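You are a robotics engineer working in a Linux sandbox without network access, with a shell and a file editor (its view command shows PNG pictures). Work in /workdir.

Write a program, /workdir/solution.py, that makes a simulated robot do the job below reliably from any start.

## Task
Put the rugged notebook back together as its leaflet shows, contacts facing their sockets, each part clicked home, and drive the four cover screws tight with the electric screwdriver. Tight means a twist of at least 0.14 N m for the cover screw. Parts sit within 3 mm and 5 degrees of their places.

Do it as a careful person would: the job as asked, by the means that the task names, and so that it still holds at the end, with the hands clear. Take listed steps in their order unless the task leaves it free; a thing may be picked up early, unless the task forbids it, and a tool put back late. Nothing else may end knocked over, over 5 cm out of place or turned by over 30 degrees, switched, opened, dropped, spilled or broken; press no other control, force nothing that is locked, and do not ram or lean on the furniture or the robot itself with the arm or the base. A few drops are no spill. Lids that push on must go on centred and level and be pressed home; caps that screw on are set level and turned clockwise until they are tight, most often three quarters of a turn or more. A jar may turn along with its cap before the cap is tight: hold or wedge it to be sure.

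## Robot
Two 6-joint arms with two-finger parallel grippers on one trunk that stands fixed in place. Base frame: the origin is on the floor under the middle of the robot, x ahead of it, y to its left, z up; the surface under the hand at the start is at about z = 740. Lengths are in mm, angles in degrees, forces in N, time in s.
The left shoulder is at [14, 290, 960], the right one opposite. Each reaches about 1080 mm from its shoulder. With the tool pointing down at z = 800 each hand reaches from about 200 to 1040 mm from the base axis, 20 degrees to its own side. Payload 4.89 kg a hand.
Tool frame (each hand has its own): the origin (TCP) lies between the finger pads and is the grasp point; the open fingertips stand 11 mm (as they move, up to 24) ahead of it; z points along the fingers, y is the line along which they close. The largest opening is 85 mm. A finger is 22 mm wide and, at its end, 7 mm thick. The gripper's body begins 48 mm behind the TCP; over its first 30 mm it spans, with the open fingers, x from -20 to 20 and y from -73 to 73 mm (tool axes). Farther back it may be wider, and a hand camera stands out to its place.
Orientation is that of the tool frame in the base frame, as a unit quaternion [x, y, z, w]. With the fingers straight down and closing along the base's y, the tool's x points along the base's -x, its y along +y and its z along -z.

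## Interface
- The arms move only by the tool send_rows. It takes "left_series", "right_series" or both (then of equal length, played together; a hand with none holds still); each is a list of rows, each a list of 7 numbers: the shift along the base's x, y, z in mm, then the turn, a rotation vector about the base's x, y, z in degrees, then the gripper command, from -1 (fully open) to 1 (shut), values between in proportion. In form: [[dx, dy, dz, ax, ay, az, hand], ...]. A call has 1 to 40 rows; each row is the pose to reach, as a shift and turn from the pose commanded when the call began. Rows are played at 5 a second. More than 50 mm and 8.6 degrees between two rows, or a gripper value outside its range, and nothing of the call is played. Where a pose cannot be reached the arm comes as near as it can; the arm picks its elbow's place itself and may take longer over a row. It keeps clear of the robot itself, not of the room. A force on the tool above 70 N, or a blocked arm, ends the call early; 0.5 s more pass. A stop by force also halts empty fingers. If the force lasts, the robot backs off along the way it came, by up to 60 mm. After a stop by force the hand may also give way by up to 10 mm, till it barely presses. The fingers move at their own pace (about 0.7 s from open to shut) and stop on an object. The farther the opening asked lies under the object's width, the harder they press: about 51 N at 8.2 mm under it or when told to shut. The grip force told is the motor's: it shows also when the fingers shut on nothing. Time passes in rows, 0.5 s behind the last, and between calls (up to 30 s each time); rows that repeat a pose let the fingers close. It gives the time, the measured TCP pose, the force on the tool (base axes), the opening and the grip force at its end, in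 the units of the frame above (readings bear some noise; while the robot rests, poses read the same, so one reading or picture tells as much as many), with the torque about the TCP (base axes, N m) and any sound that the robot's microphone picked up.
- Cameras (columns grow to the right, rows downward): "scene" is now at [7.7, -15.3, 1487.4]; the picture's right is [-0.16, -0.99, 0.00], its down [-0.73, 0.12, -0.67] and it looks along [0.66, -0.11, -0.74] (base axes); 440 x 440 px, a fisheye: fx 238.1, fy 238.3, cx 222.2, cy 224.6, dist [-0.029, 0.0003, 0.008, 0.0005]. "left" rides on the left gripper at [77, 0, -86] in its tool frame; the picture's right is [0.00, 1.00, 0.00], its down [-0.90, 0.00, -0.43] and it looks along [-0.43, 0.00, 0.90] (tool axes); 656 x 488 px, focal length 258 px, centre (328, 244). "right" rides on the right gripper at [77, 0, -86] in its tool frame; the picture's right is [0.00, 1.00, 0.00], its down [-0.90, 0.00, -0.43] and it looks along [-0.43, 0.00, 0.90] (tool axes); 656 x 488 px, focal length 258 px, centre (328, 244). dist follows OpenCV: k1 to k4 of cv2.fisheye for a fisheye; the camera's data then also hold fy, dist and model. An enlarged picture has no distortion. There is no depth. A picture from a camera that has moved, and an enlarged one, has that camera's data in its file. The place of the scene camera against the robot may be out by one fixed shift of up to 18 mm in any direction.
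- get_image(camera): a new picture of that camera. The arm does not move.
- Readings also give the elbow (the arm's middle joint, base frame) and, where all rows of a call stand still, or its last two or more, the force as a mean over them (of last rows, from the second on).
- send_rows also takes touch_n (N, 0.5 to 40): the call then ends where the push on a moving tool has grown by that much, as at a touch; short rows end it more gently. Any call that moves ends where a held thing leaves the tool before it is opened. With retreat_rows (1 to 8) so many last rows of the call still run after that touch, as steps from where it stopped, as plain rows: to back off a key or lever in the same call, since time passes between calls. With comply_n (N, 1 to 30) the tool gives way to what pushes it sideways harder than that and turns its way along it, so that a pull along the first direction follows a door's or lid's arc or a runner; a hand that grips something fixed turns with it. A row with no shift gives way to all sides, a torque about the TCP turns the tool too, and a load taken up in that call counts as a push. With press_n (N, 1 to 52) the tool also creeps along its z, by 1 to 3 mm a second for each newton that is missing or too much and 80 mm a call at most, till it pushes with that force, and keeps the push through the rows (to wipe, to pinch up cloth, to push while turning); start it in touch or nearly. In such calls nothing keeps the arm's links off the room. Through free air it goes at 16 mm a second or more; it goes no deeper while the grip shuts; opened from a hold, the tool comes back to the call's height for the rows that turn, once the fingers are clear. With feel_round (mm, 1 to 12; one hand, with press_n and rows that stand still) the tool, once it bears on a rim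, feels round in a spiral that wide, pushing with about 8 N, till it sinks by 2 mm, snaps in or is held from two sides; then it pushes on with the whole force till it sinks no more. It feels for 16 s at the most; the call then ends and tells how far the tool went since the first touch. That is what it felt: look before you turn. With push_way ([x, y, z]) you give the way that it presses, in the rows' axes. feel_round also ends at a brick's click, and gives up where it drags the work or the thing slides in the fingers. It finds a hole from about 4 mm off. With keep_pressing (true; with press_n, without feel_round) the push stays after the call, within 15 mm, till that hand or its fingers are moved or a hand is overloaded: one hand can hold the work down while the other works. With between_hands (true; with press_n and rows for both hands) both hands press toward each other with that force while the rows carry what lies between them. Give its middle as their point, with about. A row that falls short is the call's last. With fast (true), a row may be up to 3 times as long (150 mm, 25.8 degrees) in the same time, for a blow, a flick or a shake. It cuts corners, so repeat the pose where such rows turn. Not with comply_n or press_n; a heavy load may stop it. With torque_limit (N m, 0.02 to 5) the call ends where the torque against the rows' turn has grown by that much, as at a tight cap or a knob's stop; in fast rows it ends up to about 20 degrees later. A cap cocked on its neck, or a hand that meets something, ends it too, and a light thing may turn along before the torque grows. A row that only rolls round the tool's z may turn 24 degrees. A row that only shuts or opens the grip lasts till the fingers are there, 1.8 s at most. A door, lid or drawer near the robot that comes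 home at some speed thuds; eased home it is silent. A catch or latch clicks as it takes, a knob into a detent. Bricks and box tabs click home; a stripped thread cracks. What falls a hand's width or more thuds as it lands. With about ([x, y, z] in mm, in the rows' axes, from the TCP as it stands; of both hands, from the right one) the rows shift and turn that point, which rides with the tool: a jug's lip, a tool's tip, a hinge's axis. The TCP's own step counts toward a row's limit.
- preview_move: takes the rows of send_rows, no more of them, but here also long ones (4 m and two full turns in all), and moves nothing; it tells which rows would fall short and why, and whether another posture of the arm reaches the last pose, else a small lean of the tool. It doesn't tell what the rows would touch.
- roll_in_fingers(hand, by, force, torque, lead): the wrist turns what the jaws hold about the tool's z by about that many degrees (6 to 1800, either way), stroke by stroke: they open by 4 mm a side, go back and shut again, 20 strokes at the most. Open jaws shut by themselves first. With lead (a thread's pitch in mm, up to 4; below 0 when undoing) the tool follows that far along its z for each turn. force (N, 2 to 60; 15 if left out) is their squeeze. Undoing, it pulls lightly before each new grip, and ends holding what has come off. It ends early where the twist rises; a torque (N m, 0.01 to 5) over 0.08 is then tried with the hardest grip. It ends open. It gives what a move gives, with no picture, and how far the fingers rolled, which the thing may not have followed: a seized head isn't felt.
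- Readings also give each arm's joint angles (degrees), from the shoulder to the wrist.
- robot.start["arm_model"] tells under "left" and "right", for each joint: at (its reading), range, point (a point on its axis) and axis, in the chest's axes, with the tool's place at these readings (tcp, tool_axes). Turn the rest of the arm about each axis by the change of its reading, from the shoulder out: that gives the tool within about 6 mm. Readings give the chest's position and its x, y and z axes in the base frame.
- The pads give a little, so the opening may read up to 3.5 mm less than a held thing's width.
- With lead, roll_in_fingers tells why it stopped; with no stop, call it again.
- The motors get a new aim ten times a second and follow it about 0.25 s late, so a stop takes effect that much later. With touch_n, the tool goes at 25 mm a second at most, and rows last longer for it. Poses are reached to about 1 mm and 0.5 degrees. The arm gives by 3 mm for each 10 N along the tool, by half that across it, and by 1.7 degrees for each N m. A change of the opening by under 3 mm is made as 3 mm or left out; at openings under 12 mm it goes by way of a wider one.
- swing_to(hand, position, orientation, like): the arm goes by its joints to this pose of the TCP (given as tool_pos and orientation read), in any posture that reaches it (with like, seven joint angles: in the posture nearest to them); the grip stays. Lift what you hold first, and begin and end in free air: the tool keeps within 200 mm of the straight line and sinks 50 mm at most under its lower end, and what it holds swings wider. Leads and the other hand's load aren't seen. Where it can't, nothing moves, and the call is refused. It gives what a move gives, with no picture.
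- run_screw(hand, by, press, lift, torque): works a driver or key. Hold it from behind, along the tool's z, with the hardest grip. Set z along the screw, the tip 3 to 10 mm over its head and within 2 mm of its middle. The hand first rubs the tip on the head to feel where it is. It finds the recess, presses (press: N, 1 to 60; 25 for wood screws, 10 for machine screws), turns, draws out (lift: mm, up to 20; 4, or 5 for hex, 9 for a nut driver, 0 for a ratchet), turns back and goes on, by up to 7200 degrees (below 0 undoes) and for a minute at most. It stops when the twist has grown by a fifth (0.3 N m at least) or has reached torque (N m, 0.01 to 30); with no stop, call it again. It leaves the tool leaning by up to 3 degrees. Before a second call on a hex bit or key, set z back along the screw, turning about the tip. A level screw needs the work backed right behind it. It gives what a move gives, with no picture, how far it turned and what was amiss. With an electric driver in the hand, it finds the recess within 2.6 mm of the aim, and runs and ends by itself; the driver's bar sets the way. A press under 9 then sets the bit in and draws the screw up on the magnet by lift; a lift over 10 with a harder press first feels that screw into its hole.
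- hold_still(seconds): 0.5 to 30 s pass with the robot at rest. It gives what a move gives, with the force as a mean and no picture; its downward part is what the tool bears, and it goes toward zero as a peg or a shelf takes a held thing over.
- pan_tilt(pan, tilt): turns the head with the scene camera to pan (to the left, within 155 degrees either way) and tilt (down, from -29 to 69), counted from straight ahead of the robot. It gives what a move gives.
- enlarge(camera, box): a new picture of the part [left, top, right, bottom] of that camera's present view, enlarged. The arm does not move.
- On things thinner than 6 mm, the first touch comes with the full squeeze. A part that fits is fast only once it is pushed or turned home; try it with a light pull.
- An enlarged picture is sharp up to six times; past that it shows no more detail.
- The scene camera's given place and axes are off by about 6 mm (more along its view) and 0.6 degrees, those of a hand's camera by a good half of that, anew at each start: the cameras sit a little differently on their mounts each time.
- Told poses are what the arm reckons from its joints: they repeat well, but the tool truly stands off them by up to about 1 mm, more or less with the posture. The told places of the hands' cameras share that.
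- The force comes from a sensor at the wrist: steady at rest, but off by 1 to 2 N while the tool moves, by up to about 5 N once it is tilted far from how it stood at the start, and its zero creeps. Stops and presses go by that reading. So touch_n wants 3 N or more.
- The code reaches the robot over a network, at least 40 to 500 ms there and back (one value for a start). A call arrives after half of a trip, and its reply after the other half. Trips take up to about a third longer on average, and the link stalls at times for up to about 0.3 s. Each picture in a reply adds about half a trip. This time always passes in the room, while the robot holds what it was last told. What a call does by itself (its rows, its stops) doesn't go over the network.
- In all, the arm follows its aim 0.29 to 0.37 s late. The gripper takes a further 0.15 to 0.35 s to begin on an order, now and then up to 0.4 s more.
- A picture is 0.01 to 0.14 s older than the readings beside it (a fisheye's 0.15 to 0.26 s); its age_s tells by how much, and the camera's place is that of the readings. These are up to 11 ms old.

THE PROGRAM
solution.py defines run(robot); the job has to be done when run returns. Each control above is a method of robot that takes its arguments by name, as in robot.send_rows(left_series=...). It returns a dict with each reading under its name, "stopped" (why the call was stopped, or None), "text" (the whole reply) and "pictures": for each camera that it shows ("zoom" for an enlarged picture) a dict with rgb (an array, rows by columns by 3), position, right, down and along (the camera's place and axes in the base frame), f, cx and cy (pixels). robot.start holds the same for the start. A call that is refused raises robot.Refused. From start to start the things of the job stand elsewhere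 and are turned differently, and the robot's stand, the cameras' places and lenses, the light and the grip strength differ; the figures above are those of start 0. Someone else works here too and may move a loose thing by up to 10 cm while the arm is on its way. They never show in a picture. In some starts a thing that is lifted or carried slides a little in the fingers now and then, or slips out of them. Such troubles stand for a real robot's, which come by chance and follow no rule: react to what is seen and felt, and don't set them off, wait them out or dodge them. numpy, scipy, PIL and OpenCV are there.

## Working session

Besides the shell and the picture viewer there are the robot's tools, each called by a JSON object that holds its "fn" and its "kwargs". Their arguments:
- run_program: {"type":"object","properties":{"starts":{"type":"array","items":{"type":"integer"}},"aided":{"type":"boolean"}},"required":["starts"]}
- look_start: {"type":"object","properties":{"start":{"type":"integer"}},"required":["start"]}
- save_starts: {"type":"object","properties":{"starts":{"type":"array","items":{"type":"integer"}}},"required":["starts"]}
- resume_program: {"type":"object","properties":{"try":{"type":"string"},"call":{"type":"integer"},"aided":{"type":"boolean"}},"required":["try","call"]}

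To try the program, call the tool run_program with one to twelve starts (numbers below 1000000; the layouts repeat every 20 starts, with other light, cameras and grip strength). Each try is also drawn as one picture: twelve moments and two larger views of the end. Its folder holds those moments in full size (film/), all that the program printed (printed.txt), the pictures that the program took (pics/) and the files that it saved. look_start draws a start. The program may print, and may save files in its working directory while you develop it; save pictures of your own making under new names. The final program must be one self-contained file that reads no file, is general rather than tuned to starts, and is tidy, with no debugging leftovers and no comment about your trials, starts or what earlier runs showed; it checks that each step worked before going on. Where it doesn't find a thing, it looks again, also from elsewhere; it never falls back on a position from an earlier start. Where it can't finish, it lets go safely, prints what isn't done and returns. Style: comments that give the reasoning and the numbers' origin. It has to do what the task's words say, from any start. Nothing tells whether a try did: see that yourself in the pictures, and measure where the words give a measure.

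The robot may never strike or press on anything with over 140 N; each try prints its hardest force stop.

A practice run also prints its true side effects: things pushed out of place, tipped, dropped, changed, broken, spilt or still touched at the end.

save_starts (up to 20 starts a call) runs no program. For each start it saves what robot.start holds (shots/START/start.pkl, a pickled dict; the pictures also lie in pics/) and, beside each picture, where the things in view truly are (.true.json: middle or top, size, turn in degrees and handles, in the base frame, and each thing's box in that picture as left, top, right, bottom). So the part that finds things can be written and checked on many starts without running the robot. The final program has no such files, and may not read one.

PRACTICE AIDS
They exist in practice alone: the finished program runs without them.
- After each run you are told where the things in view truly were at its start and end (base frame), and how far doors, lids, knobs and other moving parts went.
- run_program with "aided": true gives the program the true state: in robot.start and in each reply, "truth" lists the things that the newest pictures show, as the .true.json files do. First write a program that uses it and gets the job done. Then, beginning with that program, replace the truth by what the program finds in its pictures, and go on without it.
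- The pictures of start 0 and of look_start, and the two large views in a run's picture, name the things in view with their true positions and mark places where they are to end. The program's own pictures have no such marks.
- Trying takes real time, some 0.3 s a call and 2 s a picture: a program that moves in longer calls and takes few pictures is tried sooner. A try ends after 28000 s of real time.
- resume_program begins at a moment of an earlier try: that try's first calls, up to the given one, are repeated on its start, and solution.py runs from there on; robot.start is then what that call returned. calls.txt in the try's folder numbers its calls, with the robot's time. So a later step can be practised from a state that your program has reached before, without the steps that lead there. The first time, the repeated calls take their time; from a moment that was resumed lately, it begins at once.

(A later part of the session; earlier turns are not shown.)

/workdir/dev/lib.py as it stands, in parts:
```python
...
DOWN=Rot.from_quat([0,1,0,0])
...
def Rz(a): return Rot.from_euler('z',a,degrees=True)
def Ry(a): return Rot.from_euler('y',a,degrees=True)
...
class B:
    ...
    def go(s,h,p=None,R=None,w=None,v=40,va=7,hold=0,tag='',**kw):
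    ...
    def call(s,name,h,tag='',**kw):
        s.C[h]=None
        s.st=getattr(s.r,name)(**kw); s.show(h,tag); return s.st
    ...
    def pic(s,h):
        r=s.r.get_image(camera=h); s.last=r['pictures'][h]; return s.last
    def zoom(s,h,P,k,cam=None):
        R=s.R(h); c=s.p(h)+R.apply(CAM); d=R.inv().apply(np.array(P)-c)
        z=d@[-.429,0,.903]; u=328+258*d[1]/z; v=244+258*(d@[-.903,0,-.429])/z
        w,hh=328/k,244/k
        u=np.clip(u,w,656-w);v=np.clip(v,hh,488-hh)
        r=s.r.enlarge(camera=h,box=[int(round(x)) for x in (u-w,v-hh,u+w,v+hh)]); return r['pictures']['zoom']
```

```bash
cd /workdir; cat dev/ba2.py; cat dev/mont.py; tail -40 runs/014_start3/calls.txt; tail -60 runs/014_start3/log.txt
```

```text
import sys,pickle; sys.path.insert(0,'/workdir/dev')
from cam import *
np.set_printoptions(suppress=True,linewidth=200)
def track(ref,v,N,z=759.5,s=3.):
    o=np.array([N[0]+85,N[1]+10,z]); n=(int(150*s),int(170*s))
    g=lambda v: cv2.cvtColor(v.plane(o,[0,-1/s,0],[-1/s,0,0],*n),cv2.COLOR_RGB2GRAY)
    a,b=g(ref),g(v); P=[];Q=[]
    for r in range(50,n[1]-50,25):
        for c in range(50,n[0]-50,25):
            m=cv2.matchTemplate(b[r-50:r+50,c-50:c+50],a[r-20:r+20,c-20:c+20],cv2.TM_CCOEFF_NORMED)
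            _,mx,_,(x,y)=cv2.minMaxLoc(m)
            if mx<.8 or not(0<x<60 and 0<y<60): continue
            dx=.5*(m[y,x-1]-m[y,x+1])/(m[y,x-1]-2*m[y,x]+m[y,x+1]);dy=.5*(m[y-1,x]-m[y+1,x])/(m[y-1,x]-2*m[y,x]+m[y+1,x])
            P.append(o+[-r/s,-c/s,0]);Q.append(o+[-(r+y+dy-30)/s,-(c+x+dx-30)/s,0])
    return (ref.proj(P),v.proj(Q)) if len(P)>5 else None
for run in ('006_start3','006_start1','006_start12'):
    N,out=pickle.load(open(f'runs/{run}/cal.pkl','rb'))
    for h in('left','right'):
        O=[o for o in out if o['h']==h]
        vs=[V(o['z'],o['z']['rgb']) for o in O]
        full=V(O[0]['full'],O[0]['full']['rgb'])
        a,b=track(vs[0],full,N); d=full.onz(b,759.5)-vs[0].onz(a,759.5); A=np.c_[vs[0].onz(a,759.5)[:,:2]-vs[0].c[:2],np.ones(len(a))]
        print(run,h,'full vs zoom',np.linalg.lstsq(A,d[:,:2],rcond=None)[0].T.round(4).ravel())
        x=np.r_[np.zeros(8),759.5]
        for it in range(2):
            M=[(v,track(vs[0],v,N,x[8])) for v in vs[1:]]; M=[(v,m) for v,m in M if m]
            def und(v,uv,k):
                q=(uv-[v.cx,v.cy])/v.f; return [v.cx,v.cy]+v.f*q*(1+k*(q**2).sum(1)[:,None])
            def parts(x):
                for v in vs: v.set(x[:7])
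                return [(v.onz(und(v,b,x[7]/100),x[8])-vs[0].onz(und(vs[0],a,x[7]/100),x[8]))[:,:2] for v,(a,b) in M]
            for w in (100,.01):
                s=least_squares(lambda x:np.r_[np.concatenate(parts(x)).ravel(),x[7]*w],x,loss='soft_l1',f_scale=.2); 
                if it: print('  ',s.x.round(3),np.median(abs(s.fun)).round(3))
            x=s.x; p=parts(x)
        print('   ',[ (len(q),*np.median(q,0).round(2).tolist()) for q in p])
import sys,cv2,numpy as np
def mont(ims,cols,out=None):
    h=max(i.shape[0] for i in ims);w=max(i.shape[1] for i in ims)
    rows=(len(ims)+cols-1)//cols
    M=np.zeros((rows*h,cols*w,3),np.uint8)
    for k,i in enumerate(ims):
        if i.ndim==2: i=cv2.cvtColor(i,cv2.COLOR_GRAY2BGR)
        M[k//cols*h:k//cols*h+i.shape[0],k%cols*w:k%cols*w+i.shape[1]]=i
    if out: cv2.imwrite(out,M)
    return M
if __name__=='__main__':
    out,cols,rot=sys.argv[1],int(sys.argv[2]),int(sys.argv[3])
    ims=[cv2.imread(f) for f in sys.argv[4:]]
    if rot: ims=[i[::-1,::-1].copy() for i in ims]
    for i,f in zip(ims,sys.argv[4:]): cv2.putText(i,f.split('/')[-1][:-4],(3,14),0,0.5,(0,255,255),1)
    mont(ims,cols,out)
109 225.6 s send_rows
110 229.0 s send_rows
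111 230.9 s send_rows
112 233.3 s send_rows
113 235.7 s send_rows
114 239.2 s send_rows
115 242.6 s send_rows
116 244.5 s send_rows
117 244.7 s enlarge
118 308.8 s run_screw
119 308.9 s enlarge
120 309.1 s get_image
121 310.3 s send_rows
122 313.6 s send_rows
123 315.4 s send_rows
124 315.5 s enlarge
125 315.7 s enlarge
126 315.8 s get_image
127 346.9 s run_screw
128 347.0 s enlarge
129 347.1 s enlarge
130 347.3 s get_image
131 348.5 s send_rows
132 350.7 s send_rows
133 352.7 s send_rows
134 352.8 s enlarge
135 446.8 s run_screw
136 446.9 s enlarge
137 447.0 s get_image
138 448.2 s send_rows
139 450.4 s send_rows
140 452.1 s send_rows
141 452.2 s enlarge
142 452.4 s enlarge
143 452.6 s get_image
144 481.5 s run_screw
145 481.6 s enlarge
146 481.7 s enlarge
147 481.9 s get_image
148 483.1 s send_rows
back t 222.3 right [681.7, -81.1, 945.4] [0.1, -0.2, -4.4] F [-0.5, -0.3, -2.6] T [-0.08, 0.1, 0.01] w 42.2 g 49.1 |  
 e[-0.1 -0.1  0. ] t 224.4 right [681.6, -81.2, 945.4] [0.1, -0.2, -4.4] F [0.0, 0.1, 0.1] T [-0.01, 0.01, 0.02] w 70.3 g 0.1 |  
 e[-0.4 -0.1 -0.1] t 225.6 right [681.2, -81.1, 1019.9] [0.1, -0.2, -3.8] F [0.0, 0.3, -0.3] T [0.01, 0.0, -0.03] w 70.3 g 0.1 |  
 e[-0.1  0.2 -0.2] t 229.0 right [681.5, -80.8, 1019.8] [-0.1, 0.1, 86.1] F [0.2, 0.3, -0.3] T [-0.04, 0.02, -0.04] w 70.3 g 0.1 |  
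 e[ 0.3  0.4 -0.4] t 230.9 right [681.9, -80.6, 941.6] [-0.1, 0.1, 86.1] F [0.0, 0.2, 0.1] T [-0.03, 0.01, 0.02] w 70.3 g 0.0 |  
grip driver e[ 0.2  0.4 -0.3] t 233.3 right [681.8, -80.6, 941.7] [-0.1, 0.1, 86.1] F [0.0, 0.4, 0.1] T [-0.01, -0.01, 0.02] w 42.2 g 49.4 |  
lifted e[ 0.1  0.1 -0.2] t 235.7 right [681.7, -80.9, 1029.8] [-0.1, 0.1, 86.1] F [0.2, -0.2, -3.9] T [0.06, 0.02, 0.0] w 42.2 g 48.5 |  
 e[ 0.  -0.4 -0.4] t 239.2 left [520.0, 39.6, 879.6] [-0.1, -24.7, -89.9] F [-0.5, -0.3, -0.7] T [-0.04, -0.04, 0.07] w 85.1 g 0.0 |  
 e[ 0.1 -0.3 -0.6] t 242.6 right [716.1, -270.3, 1029.4] [-0.2, 0.0, 0.3] F [0.1, 0.3, -3.2] T [-0.03, 0.04, 0.01] w 42.2 g 49.0 |  
 e[ 0.5  0.  -0.4] t 244.5 right [716.5, -270.0, 961.6] [-0.2, 0.0, 0.3] F [0.2, 0.0, -2.9] T [0.01, 0.03, 0.0] w 42.2 g 49.1 |  
pick t 308.8 right [717.4, -274.0, 990.0] [0.1, -0.2, 0.3] F [-0.1, 0.2, -3.5] T [0.0, -0.03, -0.03] w 42.2 g 49.1 | nothing hangs on the bit ['turned: 0.0']
[([729.0, -286.0, 748.0], -142.0, 180, [740.0, 756.0], None), ([699.0, -295.0, 752.0], -125.0, 0, [744.0, 760.0], None), ([682.0, -320.0, 752.0], -125.0, 0, [744.0, 760.0], None), ([665.0, -345.0, 752.0], -125.0, 0, [744.0, 760.0], None), ([716.0, -274.0, 947.0], -180.0, 1, [880.0, 1015.0], None), ([719.0, -275.0, 843.0], None, None, None, -576.0)]
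 e[ 0.4 -0.1  0.9] t 310.3 right [716.4, -270.1, 1015.9] [0.1, 0.2, -0.1] F [-0.4, -0.1, -3.5] T [0.02, -0.08, 0.0] w 42.2 g 49.3 |  
 e[0.2 0.5 0.6] t 313.6 right [588.2, -50.5, 1015.6] [0.1, 0.1, 0.0] F [-0.2, -0.3, -3.4] T [0.06, -0.03, -0.01] w 42.2 g 49.2 |  
 e[ 0.4 -0.6  0.4] t 315.4 right [588.4, -51.6, 995.4] [0.1, 0.1, 0.0] F [-0.2, -0.1, -3.1] T [0.02, -0.02, 0.0] w 42.2 g 49.7 |  
[([699.0, -295.0, 752.0], -125.0, 0, [744.0, 760.0], None), ([682.0, -320.0, 752.0], -125.0, 0, [744.0, 760.0], None), ([665.0, -345.0, 752.0], -125.0, 0, [744.0, 760.0], None)]
drive t 346.9 right [584.3, -49.9, 969.9] [-0.3, -0.7, 0.3] F [-0.7, -0.2, -5.6] T [0.1, 0.03, 0.02] w 42.2 g 48.7 | the bit climbs out: the screw is home, or wants a harder pus ['turned: 0.0']
[([699.0, -295.0, 752.0], -125.0, 0, [744.0, 760.0], None), ([682.0, -320.0, 752.0], -125.0, 0, [744.0, 760.0], None), ([665.0, -345.0, 752.0], -125.0, 0, [744.0, 760.0], None), ([584.0, -50.0, 927.0], -180.0, 2, [860.0, 995.0], None), ([587.0, -52.0, 824.0], None, None, None, -2486.5), ([691.0, -308.0, 745.0], -125.0, 0, [740.0, 750.0], None)]
 t 348.5 right [584.0, -49.9, 1001.3] [-0.5, -0.8, 0.3] F [0.0, -0.2, -3.5] T [0.05, -0.02, -0.03] w 42.2 g 49.2 |  
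 e[ 1.1 -0.3 -0.5] t 350.7 right [700.1, -295.3, 1029.5] [0.0, 0.3, 0.1] F [-0.3, 0.2, -3.3] T [-0.02, -0.04, 0.0] w 42.2 g 49.5 |  
 e[ 1.1  0.1 -0.4] t 352.7 right [700.1, -294.9, 961.6] [0.0, 0.3, 0.1] F [0.0, 0.1, -3.4] T [-0.02, -0.02, -0.01] w 42.2 g 49.5 |  
pick t 446.8 right [701.4, -295.6, 990.7] [-0.0, -0.2, 0.1] F [-0.2, -0.5, -3.9] T [0.08, -0.03, -0.04] w 42.2 g 49.3 | nothing hangs on the bit ['turned: 0.0']
[([730.0, -287.0, 748.0], -143.0, 180, [740.0, 756.0], None), ([700.0, -295.0, 752.0], -179.0, 1, [744.0, 760.0], None), ([682.0, -320.0, 752.0], -125.0, 0, [744.0, 760.0], None), ([665.0, -345.0, 752.0], -125.0, 0, [744.0, 760.0], None), ([700.0, -296.0, 948.0], -180.0, 1, [880.0, 1015.0], None), ([703.0, -297.0, 844.0], None, None, None, -3332.1)]
 e[-1.1  0.1  0.2] t 448.2 right [697.9, -294.9, 1015.2] [-0.0, -0.2, 0.1] F [0.1, -0.1, -3.7] T [0.02, -0.01, -0.01] w 42.2 g 49.9 |  
 e[ 0.1  0.3 -0.4] t 450.4 right [588.1, -216.7, 1014.6] [-0.1, 0.1, 0.1] F [0.0, -0.5, -3.6] T [0.08, 0.01, -0.02] w 42.2 g 48.9 |  
 e[ 0.6  0.4 -0.4] t 452.1 right [588.6, -216.6, 994.6] [-0.1, 0.1, 0.1] F [0.1, -0.3, -3.2] T [0.07, -0.02, 0.0] w 42.2 g 49.3 |  
[([700.0, -295.0, 752.0], -179.0, 1, [744.0, 760.0], None), ([682.0, -320.0, 752.0], -125.0, 0, [744.0, 760.0], None), ([665.0, -345.0, 752.0], -125.0, 0, [744.0, 760.0], None)]
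drive t 481.5 right [587.8, -218.2, 970.7] [0.2, 0.5, 0.5] F [0.0, -0.4, -3.6] T [0.09, 0.0, -0.01] w 42.2 g 49.3 | it turns freely and follows no thread ['turned: 0.0']
[([682.0, -320.0, 752.0], -125.0, 0, [744.0, 760.0], None), ([665.0, -345.0, 752.0], -125.0, 0, [744.0, 760.0], None), ([586.0, -218.0, 928.0], -180.0, 1, [861.0, 995.0], None), ([587.0, -218.0, 824.0], None, None, None, -4363.2), ([691.0, -308.0, 745.0], -125.0, 0, [740.0, 750.0], None)]
 t 483.1 right [588.0, -218.1, 1000.8] [0.2, 0.5, 0.5] F [0.1, -0.3, -3.8] T [0.06, 0.0, -0.03] w 42.2 g 48.8 |  
```

```bash
cd /workdir; ls runs/014_start3/pics runs/014_start3; cat runs/014_start3/printed.txt | head -30; python dev/mont.py /tmp/m.png 3 0 $(ls runs/014_start3/pics/*zoom*.png | head -9)
```

```text
runs/014_start3:
calls.txt
film
film.png
log.txt
pics
printed.txt
solution.py

runs/014_start3/pics:
150_zoom.json
150_zoom.png
153_zoom.json
153_zoom.png
154_right.json
154_right.png
158_zoom.json
158_zoom.png
159_zoom.json
159_zoom.png
160_right.json
160_right.png
163_zoom.json
163_zoom.png
164_zoom.json
164_zoom.png
165_right.json
165_right.png
169_zoom.json
169_zoom.png
172_zoom.json
172_zoom.png
173_right.json
173_right.png
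177_zoom.json
177_zoom.png
178_zoom.json
178_zoom.png
179_right.json
179_right.png
182_zoom.json
182_zoom.png
183_zoom.json
183_zoom.png
184_right.json
184_right.png
['head pan, tilt: [-0.4, 41.7]', 'turned: 0.0', 'stopped: nothing hangs on the bit']
['head pan, tilt: [-0.4, 41.7]', 'turned: 0.0', 'stopped: nothing hangs on the bit']
```

View /tmp/m.png

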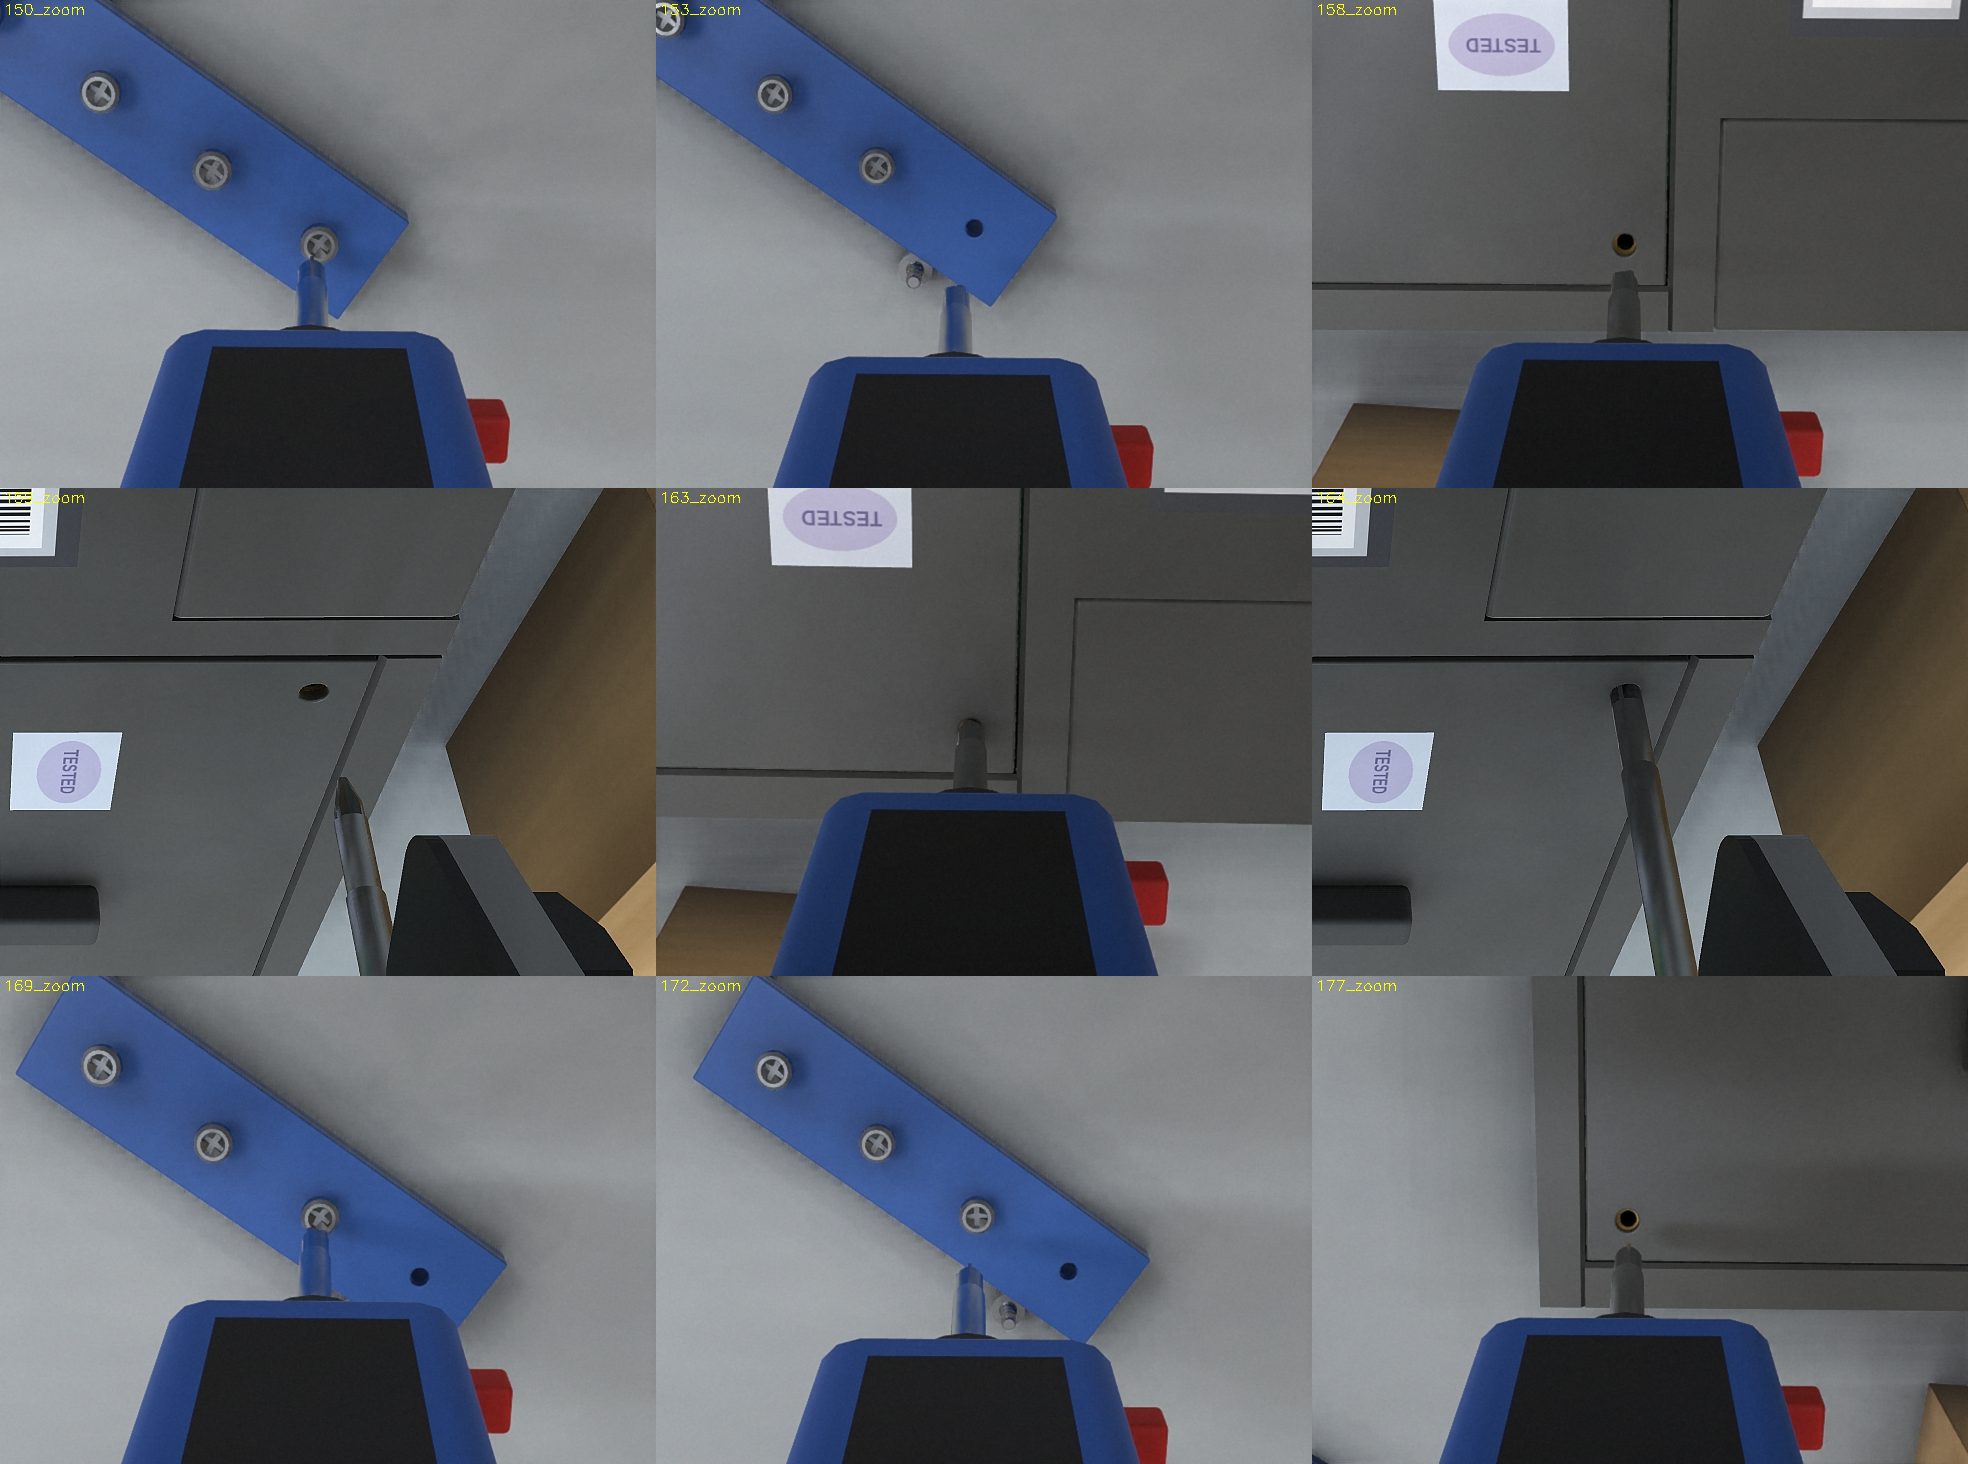

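```bash
cd /workdir; cat > solution.py <<'EOF'
import sys; sys.path.insert(0,'/workdir/dev')
from lib import *
def run(robot):
    b=B(robot); h='right'
    L=196
    S=[716,-270]
    b.go('left',[700,-20,900],Rz(-90)*Ry(-40)*DOWN,w=85)
    b.go(h,[*S,1030],DOWN)
    b.go('left',[700,-90,830],Rz(-90)*Ry(-40)*DOWN,w=85,hold=2)
    b.go(h,[*S,760+L+5],DOWN,v=20,hold=2); b.zoom(h,[*S,762],6); b.zoom('left',[*S,765],6); b.pic('left')
EOF
```

```text
(no output)
```

{"fn": "resume_program", "kwargs": {"try": "014_start3", "call": 113, "aided": true}}

```text
start 3: the program ran to its end; ended at 247 s after 7 calls; force stops 0; side effects: lap tools power is still touched; picture: runs/015_start3/film.png
truly, at the start (base frame, mm): short memory module middle [691.0, 83.0, 756.0], turned -108.0 degrees; tabbed hard disk middle [667.0, 307.0, 749.0], turned -165.0 degrees; flat battery pack middle [371.0, 268.0, 748.0], turned 63.0 degrees; modular optical drive middle [505.0, 232.0, 771.0], turned 180.0 degrees; vented base cover middle [448.0, -401.0, 747.0], turned -13.0 degrees; cover screw middle [716.0, -270.0, 752.0], turned -124.0 degrees; cover screw middle [699.0, -295.0, 752.0], turned -124.0 degrees; cover screw middle [682.0, -320.0, 752.0], turned -124.0 degrees; cover screw middle [665.0, -345.0, 752.0], turned -124.0 degrees; electric cross screwdriver middle [682.0, -81.0, 899.0], turned -94.0 degrees; way bar (green end pushed in: it drives in; red: o middle [677.0, -81.0, 848.0], slid to 5.0 (shut -5.0, open 5.0); foam rib middle [691.0, 83.0, 747.0], turned -108.0 degrees; rugged notebook middle [490.0, -70.0, 765.0], turned -90.0 degrees; electric cross screwdriver shaft middle [682.0, -81.0, 795.0], turned to 0.0 degrees (shut 0.0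, open 360.0); blue screw stand middle [690.0, -308.0, 745.0], turned -124.0 degrees; tool block middle [683.0, -81.0, 775.0], turned -94.0 degrees
truly, at the end (base frame, mm): modular optical drive middle [491.0, 38.0, 772.0], turned 180.0 degrees; vented base cover middle [490.0, -135.0, 784.0], turned -90.0 degrees; cover screw middle [716.0, -270.0, 752.0], turned -124.0 degrees; cover screw middle [699.0, -295.0, 752.0], turned -124.0 degrees; cover screw middle [682.0, -320.0, 752.0], turned -124.0 degrees; cover screw middle [665.0, -345.0, 752.0], turned -124.0 degrees; electric cross screwdriver middle [715.0, -270.0, 916.0], turned -180.0 degrees; tool block middle [683.0, -81.0, 775.0], turned -94.0 degrees; way bar (green end pushed in: it drives in; red: o middle [717.0, -265.0, 866.0], slid to 5.0 (shut -5.0, open 5.0); electric cross screwdriver shaft middle [718.0, -270.0, 813.0], turned to 0.0 degrees (shut 0.0, open 360.0); foam rib middle [691.0, 83.0, 747.0], turned -108.0 degrees; blue screw stand middle [690.0, -308.0, 745.0], turned -124.0 degrees; rugged notebook middle [490.0, -70.0, 765.0], turned -90.0 degrees; leaflet middle [864.0, 163.0, 873.0], turned -89.0 degrees; foam block middle [505.0, 231.0, 749.0], turned -90.0 degrees; yellow power plug middle [695.0, -595.0, 745.0], turned -90.0 degrees
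truly, parts that move: way bar (green end pushed in: it drives in; red: o slides from -5 (shut) to 5 (open) mm: 5 at the start, 5 to 5 on the way, 5 at the end; electric cross screwdriver shaft turns from 0 (shut) to 360 (open) degrees: 0 at the start, 0 to 0 on the way, 0 at the end
```

```bash
cd /workdir; cat runs/015_start3/log.txt; python dev/mont.py /tmp/m.png 3 0 $(ls runs/015_start3/pics/*.png)
```

```text
 e[-0.6  0.2 -0.6] t 239.4 left [699.4, -19.8, 899.4] [-0.0, -39.8, -90.2] F [-1.2, -0.1, -0.4] T [-0.1, -0.11, 0.17] w 85.1 g 0.0 |  
 e[-0.1  0.2 -0.4] t 242.8 right [715.9, -269.8, 1029.6] [0.2, -0.1, 0.3] F [0.2, 0.3, -3.3] T [-0.04, 0.02, 0.0] w 42.2 g 49.0 |  
 e[-0.1  0.2 -0.7] t 244.5 left [699.9, -89.8, 829.3] [-0.2, -40.0, -90.0] F [-0.7, -0.1, -1.0] T [-0.14, -0.04, 0.12] w 85.1 g 0.0 |  
 e[0.5 0.  0.2] t 246.5 right [716.5, -270.0, 961.2] [0.2, -0.1, 0.3] F [0.2, 0.1, -2.8] T [0.0, 0.02, 0.01] w 42.2 g 48.9 |  
```

View /tmp/m.png

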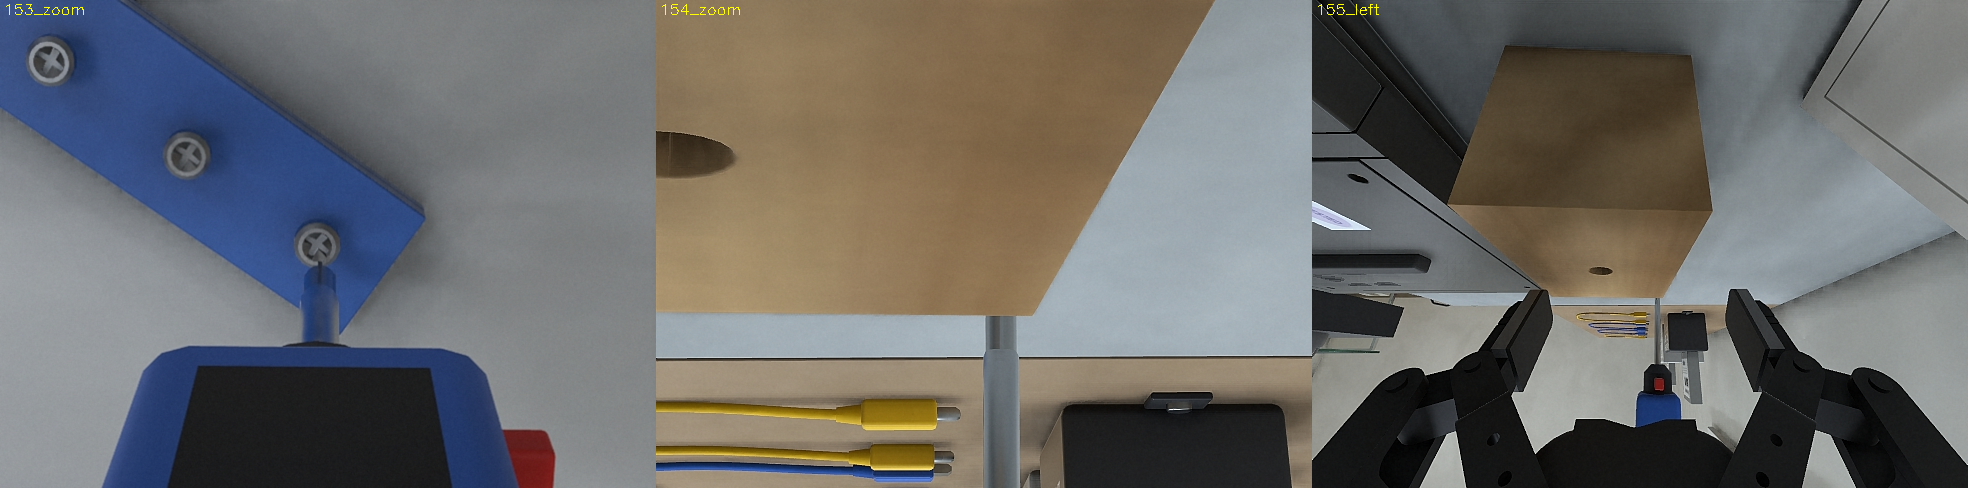

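```bash
cd /workdir; cat > solution.py <<'EOF'
import sys; sys.path.insert(0,'/workdir/dev')
from lib import *
def run(robot):
    b=B(robot); h='right'
    L=196
    S=[716,-270]
    b.go('left',[780,-20,930],Rz(-90)*Ry(-30)*DOWN,w=85)
    b.go(h,[*S,1030],DOWN)
    b.go('left',[760,-160,840],Rz(-110)*Ry(-35)*DOWN,w=85,hold=2)
    b.go(h,[*S,760+L+5],DOWN,v=20,hold=2); b.zoom(h,[*S,762],6); b.zoom('left',[*S,765],6); b.pic('left')
EOF
```

```text
(no output)
```

{"fn": "resume_program", "kwargs": {"try": "014_start3", "call": 113, "aided": true}}

```text
start 3: the program ran to its end; ended at 247 s after 7 calls; force stops 0; side effects: lap tools power is still touched; picture: runs/016_start3/film.png
truly, at the start (base frame, mm): short memory module middle [691.0, 83.0, 756.0], turned -108.0 degrees; tabbed hard disk middle [667.0, 307.0, 749.0], turned -165.0 degrees; flat battery pack middle [371.0, 268.0, 748.0], turned 63.0 degrees; modular optical drive middle [505.0, 232.0, 771.0], turned 180.0 degrees; vented base cover middle [448.0, -401.0, 747.0], turned -13.0 degrees; cover screw middle [716.0, -270.0, 752.0], turned -124.0 degrees; cover screw middle [699.0, -295.0, 752.0], turned -124.0 degrees; cover screw middle [682.0, -320.0, 752.0], turned -124.0 degrees; cover screw middle [665.0, -345.0, 752.0], turned -124.0 degrees; electric cross screwdriver middle [682.0, -81.0, 899.0], turned -94.0 degrees; way bar (green end pushed in: it drives in; red: o middle [677.0, -81.0, 848.0], slid to 5.0 (shut -5.0, open 5.0); foam rib middle [691.0, 83.0, 747.0], turned -108.0 degrees; rugged notebook middle [490.0, -70.0, 765.0], turned -90.0 degrees; electric cross screwdriver shaft middle [682.0, -81.0, 795.0], turned to 0.0 degrees (shut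 0.0, open 360.0); blue screw stand middle [690.0, -308.0, 745.0], turned -124.0 degrees; tool block middle [683.0, -81.0, 775.0], turned -94.0 degrees
truly, at the end (base frame, mm): modular optical drive middle [491.0, 38.0, 772.0], turned 180.0 degrees; vented base cover middle [490.0, -135.0, 784.0], turned -90.0 degrees; cover screw middle [716.0, -270.0, 752.0], turned -124.0 degrees; cover screw middle [699.0, -295.0, 752.0], turned -124.0 degrees; cover screw middle [682.0, -320.0, 752.0], turned -124.0 degrees; cover screw middle [665.0, -345.0, 752.0], turned -124.0 degrees; electric cross screwdriver middle [715.0, -270.0, 918.0], turned -180.0 degrees; way bar (green end pushed in: it drives in; red: o middle [716.0, -265.0, 868.0], slid to 5.0 (shut -5.0, open 5.0); electric cross screwdriver shaft middle [717.0, -270.0, 814.0], turned to 0.0 degrees (shut 0.0, open 360.0); tool block middle [683.0, -81.0, 775.0], turned -94.0 degrees; blue screw stand middle [690.0, -308.0, 745.0], turned -124.0 degrees; foam rib middle [691.0, 83.0, 747.0], turned -108.0 degrees; rugged notebook middle [490.0, -70.0, 765.0], turned -90.0 degrees; leaflet middle [864.0, 163.0, 873.0], turned -89.0 degrees; yellow power plug middle [695.0, -595.0, 745.0], turned -90.0 degrees
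truly, parts that move: way bar (green end pushed in: it drives in; red: o slides from -5 (shut) to 5 (open) mm: 5 at the start, 5 to 5 on the way, 5 at the end; electric cross screwdriver shaft turns from 0 (shut) to 360 (open) degrees: 0 at the start, 0 to 0 on the way, 0 at the end
```

```bash
cd /workdir; cat runs/016_start3/log.txt; python dev/mont.py /tmp/m.png 3 0 $(ls runs/016_start3/pics/*.png)
```

```text
 e[-0.5 -0.4 -0.2] t 239.2 left [779.5, -20.4, 929.8] [0.1, -29.8, -89.8] F [-0.1, -0.4, -0.7] T [-0.07, 0.02, 0.06] w 85.1 g 0.0 |  
 e[ 0.1  0.7 -0.4] t 242.6 right [716.1, -269.3, 1029.6] [0.2, -0.1, 0.3] F [0.1, 0.3, -3.2] T [-0.02, 0.04, 0.0] w 42.2 g 49.3 |  
 e[-0.2 -0.2 -0.7] t 244.7 left [759.8, -160.2, 839.3] [0.1, -34.9, -109.7] F [-0.9, 0.2, -0.5] T [-0.11, -0.05, 0.12] w 85.1 g 0.0 |  
 e[ 0.   0.9 -0.2] t 246.7 right [716.0, -269.1, 960.8] [0.2, -0.1, 0.5] F [0.2, 0.5, -2.9] T [-0.05, 0.01, 0.0] w 42.2 g 49.7 |  
```

View /tmp/m.png

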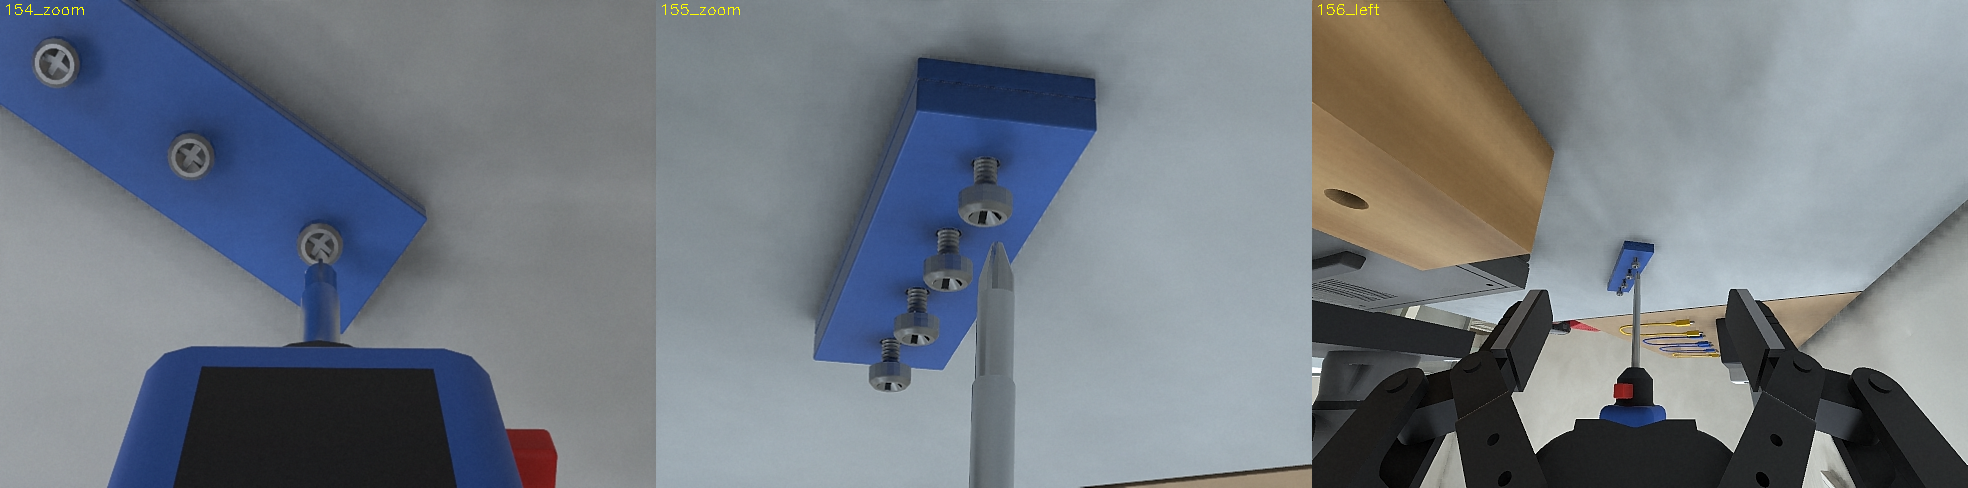

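```bash
cd /workdir; cat > solution.py <<'EOF'
import sys; sys.path.insert(0,'/workdir/dev')
from lib import *
def tr(b,h,name):
    r=b.r.get_image(camera=h)
    print([ (t['centre'],t.get('yaw'),t.get('tilt'),t.get('now')) for t in r['truth'] if name in t['name']],file=open('log.txt','a'))
def run(robot):
    b=B(robot); h='right'
    L=196
    S=[716,-270]
    b.go('left',[780,-20,930],Rz(-90)*Ry(-30)*DOWN,w=85)
    b.go(h,[*S,1030],DOWN)
    b.go('left',[760,-160,840],Rz(-110)*Ry(-35)*DOWN,w=85,hold=2)
    b.go(h,[*S,760+L+5],DOWN,v=20,hold=2)
    b.go(h,[714,-270,760+L+5],DOWN,v=20,hold=2)
    b.zoom(h,[*S,762],6); b.zoom('left',[*S,765],6)
    b.call('run_screw',h,hand=h,by=360,press=6,lift=18,tag='pick'); print(b.st['text'].split('\n')[-3:]); b.zoom(h,[*S,775],6); b.zoom('left',[*S,770],4); tr(b,'left','screw')
EOF
```

```text
(no output)
```

{"fn": "resume_program", "kwargs": {"try": "014_start3", "call": 113, "aided": true}}

```text
start 3: the program ran to its end; ended at 329 s after 11 calls; force stops 0; side effects: lap tools power is still touched; picture: runs/017_start3/film.png
truly, at the start (base frame, mm): short memory module middle [691.0, 83.0, 756.0], turned -108.0 degrees; tabbed hard disk middle [667.0, 307.0, 749.0], turned -165.0 degrees; flat battery pack middle [371.0, 268.0, 748.0], turned 63.0 degrees; modular optical drive middle [505.0, 232.0, 771.0], turned 180.0 degrees; vented base cover middle [448.0, -401.0, 747.0], turned -13.0 degrees; cover screw middle [716.0, -270.0, 752.0], turned -124.0 degrees; cover screw middle [699.0, -295.0, 752.0], turned -124.0 degrees; cover screw middle [682.0, -320.0, 752.0], turned -124.0 degrees; cover screw middle [665.0, -345.0, 752.0], turned -124.0 degrees; electric cross screwdriver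 middle [682.0, -81.0, 899.0], turned -94.0 degrees; way bar (green end pushed in: it drives in; red: o middle [677.0, -81.0, 848.0], slid to 5.0 (shut -5.0, open 5.0); foam rib middle [691.0, 83.0, 747.0], turned -108.0 degrees; rugged notebook middle [490.0, -70.0, 765.0], turned -90.0 degrees; electric cross screwdriver shaft middle [682.0, -81.0, 795.0], turned to 0.0 degrees (shut 0.0, open 360.0); blue screw stand middle [690.0, -308.0, 745.0], turned -124.0 degrees; tool block middle [683.0, -81.0, 775.0], turned -94.0 degrees
truly, at the end (base frame, mm): modular optical drive middle [491.0, 38.0, 772.0], turned 180.0 degrees; vented base cover middle [490.0, -135.0, 784.0], turned -90.0 degrees; cover screw middle [717.0, -270.0, 752.0], turned -158.0 degrees; cover screw middle [699.0, -295.0, 752.0], turned -125.0 degrees; cover screw middle [682.0, -320.0, 752.0], turned -125.0 degrees; cover screw middle [665.0, -344.0, 752.0], turned -125.0 degrees; electric cross screwdriver middle [715.0, -271.0, 948.0], turned -180.0 degrees; way bar (green end pushed in: it drives in; red: o middle [716.0, -267.0, 897.0], slid to 5.0 (shut -5.0, open 5.0); electric cross screwdriver shaft middle [717.0, -272.0, 844.0], turned to -792.0 degrees (shut 0.0, open 360.0); tool block middle [683.0, -81.0, 775.0], turned -94.0 degrees; blue screw stand middle [691.0, -307.0, 745.0], turned -125.0 degrees; foam rib middle [691.0, 83.0, 747.0], turned -108.0 degrees; rugged notebook middle [490.0, -70.0, 765.0], turned -90.0 degrees; leaflet middle [864.0, 163.0, 873.0], turned -89.0 degrees; yellow power plug middle [695.0, -595.0, 745.0], turned -90.0 degrees
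truly, parts that move: way bar (green end pushed in: it drives in; red: o slides from -5 (shut) to 5 (open) mm: 5 at the start, 5 to 5 on the way, 5 at the end; electric cross screwdriver shaft turns from 0 (shut) to 360 (open) degrees: 0 at the start, -792 to 0 on the way, -792 at the end
['head pan, tilt: [-0.4, 41.7]', 'turned: 0.0', 'stopped: nothing hangs on the bit']
```

```bash
cd /workdir; cat runs/017_start3/log.txt; python dev/mont.py /tmp/m.png 2 0 $(ls runs/017_start3/pics/*zoom.png)
```

```text
 e[-0.5 -0.4 -0.2] t 239.2 left [779.5, -20.4, 929.8] [0.1, -29.8, -89.8] F [-0.1, -0.4, -0.7] T [-0.07, 0.02, 0.06] w 85.1 g 0.0 |  
 e[ 0.1  0.7 -0.4] t 242.6 right [716.1, -269.3, 1029.6] [0.2, -0.1, 0.3] F [0.1, 0.3, -3.2] T [-0.02, 0.04, 0.0] w 42.2 g 49.3 |  
 e[-0.2 -0.2 -0.7] t 244.7 left [759.8, -160.2, 839.3] [0.1, -34.9, -109.7] F [-0.9, 0.2, -0.5] T [-0.11, -0.05, 0.12] w 85.1 g 0.0 |  
 e[ 0.   0.9 -0.2] t 246.7 right [716.0, -269.1, 960.8] [0.2, -0.1, 0.5] F [0.2, 0.5, -2.9] T [-0.05, 0.01, 0.0] w 42.2 g 49.7 |  
 e[ 0.2  0.8 -0.2] t 248.1 right [714.2, -269.2, 960.8] [0.2, -0.1, 0.5] F [-0.2, 0.0, -3.0] T [0.01, -0.05, -0.02] w 42.2 g 49.5 |  
pick t 328.0 right [716.1, -270.3, 990.0] [-0.3, -0.1, 0.5] F [-0.1, 0.3, -3.5] T [-0.04, -0.03, 0.01] w 42.2 g 49.0 | nothing hangs on the bit ['turned: 0.0']
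[([717.0, -270.0, 752.0], -158.0, 0, None), ([699.0, -295.0, 752.0], -125.0, 0, None), ([682.0, -320.0, 752.0], -125.0, 0, None), ([665.0, -344.0, 752.0], -125.0, 0, None), ([715.0, -271.0, 948.0], -180.0, 1, None), ([717.0, -272.0, 844.0], None, None, -792.0), ([691.0, -307.0, 745.0], -125.0, 0, None)]
```

View /tmp/m.png

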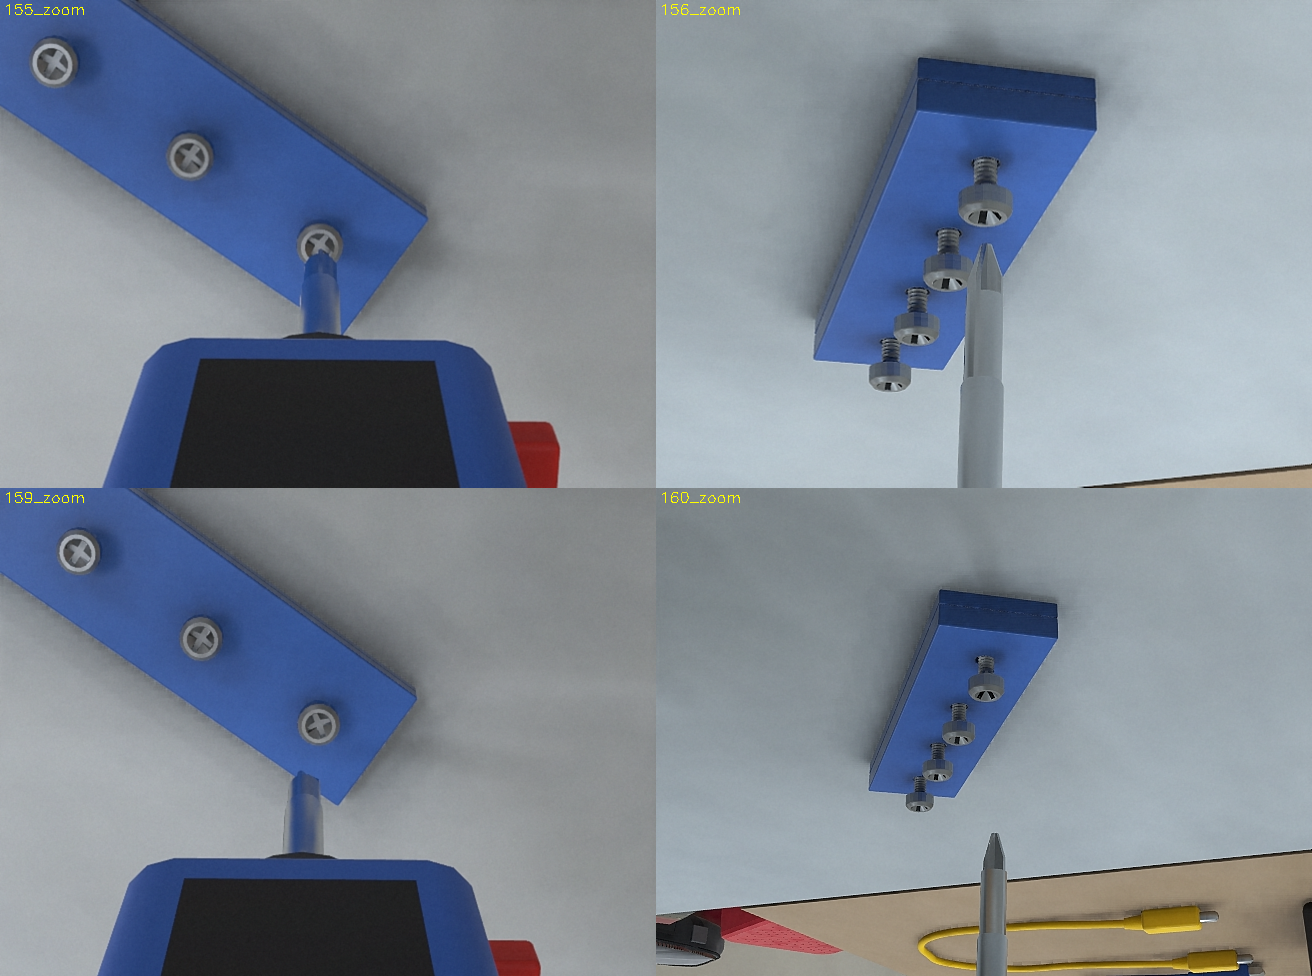

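```bash
cd /workdir; cat runs/017_start3/calls.txt | tail -14; cat > solution.py <<'EOF'
import sys; sys.path.insert(0,'/workdir/dev')
from lib import *
def tr(b,h,name):
    r=b.r.get_image(camera=h)
    print([ (t['centre'],t.get('yaw'),t.get('tilt'),t.get('now')) for t in r['truth'] if name in t['name']],file=open('log.txt','a'))
def run(robot):
    b=B(robot); h='right'
    L=196
    S=[716,-270]
    b.C[h]=(np.array([714,-270,961.]),DOWN)
    for z in (957,955,954,953,952,951,950):
        b.go(h,[714,-270,z],hold=3,tag=f'z{z}'); b.zoom('left',[*S,762],6)
    tr(b,'left','screw')
    for z in (958,970):
        b.go(h,[714,-270,z],v=3,hold=3,tag=f'z{z}'); b.zoom('left',[*S,762],6)
    tr(b,'left','screw')
EOF
```

```text
111 230.9 s send_rows
112 233.3 s send_rows
113 235.7 s send_rows
114 239.2 s send_rows
115 242.6 s send_rows
116 244.7 s send_rows
117 246.7 s send_rows
118 248.1 s send_rows
119 248.2 s enlarge
120 248.3 s enlarge
121 328.0 s run_screw
122 328.1 s enlarge
123 328.3 s enlarge
124 328.5 s get_image
```

{"fn": "resume_program", "kwargs": {"try": "017_start3", "call": 120, "aided": true}}

```text
start 3: the program ran to its end; ended at 265 s after 20 calls; force stops 0; side effects: lap tools power is still touched; picture: runs/018_start3/film.png
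truly, at the start (base frame, mm): short memory module middle [691.0, 83.0, 756.0], turned -108.0 degrees; tabbed hard disk middle [667.0, 307.0, 749.0], turned -165.0 degrees; flat battery pack middle [371.0, 268.0, 748.0], turned 63.0 degrees; modular optical drive middle [505.0, 232.0, 771.0], turned 180.0 degrees; vented base cover middle [448.0, -401.0, 747.0], turned -13.0 degrees; cover screw middle [716.0, -270.0, 752.0], turned -124.0 degrees; cover screw middle [699.0, -295.0, 752.0], turned -124.0 degrees; cover screw middle [682.0, -320.0, 752.0], turned -124.0 degrees; cover screw middle [665.0, -345.0, 752.0], turned -124.0 degrees; electric cross screwdriver middle [682.0, -81.0, 899.0], turned -94.0 degrees; way bar (green end pushed in: it drives in; red: o middle [677.0, -81.0, 848.0], slid to 5.0 (shut -5.0, open 5.0); foam rib middle [691.0, 83.0, 747.0], turned -108.0 degrees; rugged notebook middle [490.0, -70.0, 765.0], turned -90.0 degrees; electric cross screwdriver shaft middle [682.0, -81.0, 795.0], turned to 0.0 degrees (shut 0.0, open 360.0); blue screw stand middle [690.0, -308.0, 745.0], turned -124.0 degrees; tool block middle [683.0, -81.0, 775.0], turned -94.0 degrees
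truly, at the end (base frame, mm): modular optical drive middle [491.0, 38.0, 772.0], turned 180.0 degrees; vented base cover middle [490.0, -135.0, 784.0], turned -90.0 degrees; cover screw middle [716.0, -271.0, 752.0], turned -4.0 degrees; cover screw middle [699.0, -295.0, 752.0], turned -125.0 degrees; cover screw middle [682.0, -320.0, 752.0], turned -125.0 degrees; cover screw middle [665.0, -345.0, 752.0], turned -125.0 degrees; electric cross screwdriver middle [712.0, -270.0, 924.0], turned -180.0 degrees; way bar (green end pushed in: it drives in; red: o middle [714.0, -265.0, 874.0], slid to 5.0 (shut -5.0, open 5.0); electric cross screwdriver shaft middle [715.0, -270.0, 820.0], turned to -1358.4 degrees (shut 0.0, open 360.0); tool block middle [683.0, -81.0, 775.0], turned -94.0 degrees; blue screw stand middle [690.0, -308.0, 745.0], turned -125.0 degrees; foam rib middle [691.0, 83.0, 747.0], turned -108.0 degrees; rugged notebook middle [490.0, -70.0, 765.0], turned -90.0 degrees; leaflet middle [864.0, 163.0, 873.0], turned -89.0 degrees; yellow power plug middle [695.0, -595.0, 745.0], turned -90.0 degrees
truly, parts that move: way bar (green end pushed in: it drives in; red: o slides from -5 (shut) to 5 (open) mm: 5 at the start, 5 to 5 on the way, 5 at the end; electric cross screwdriver shaft turns from 0 (shut) to 360 (open) degrees: 0 at the start, -1358.4 to 0 on the way, -1358.4 at the end
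```

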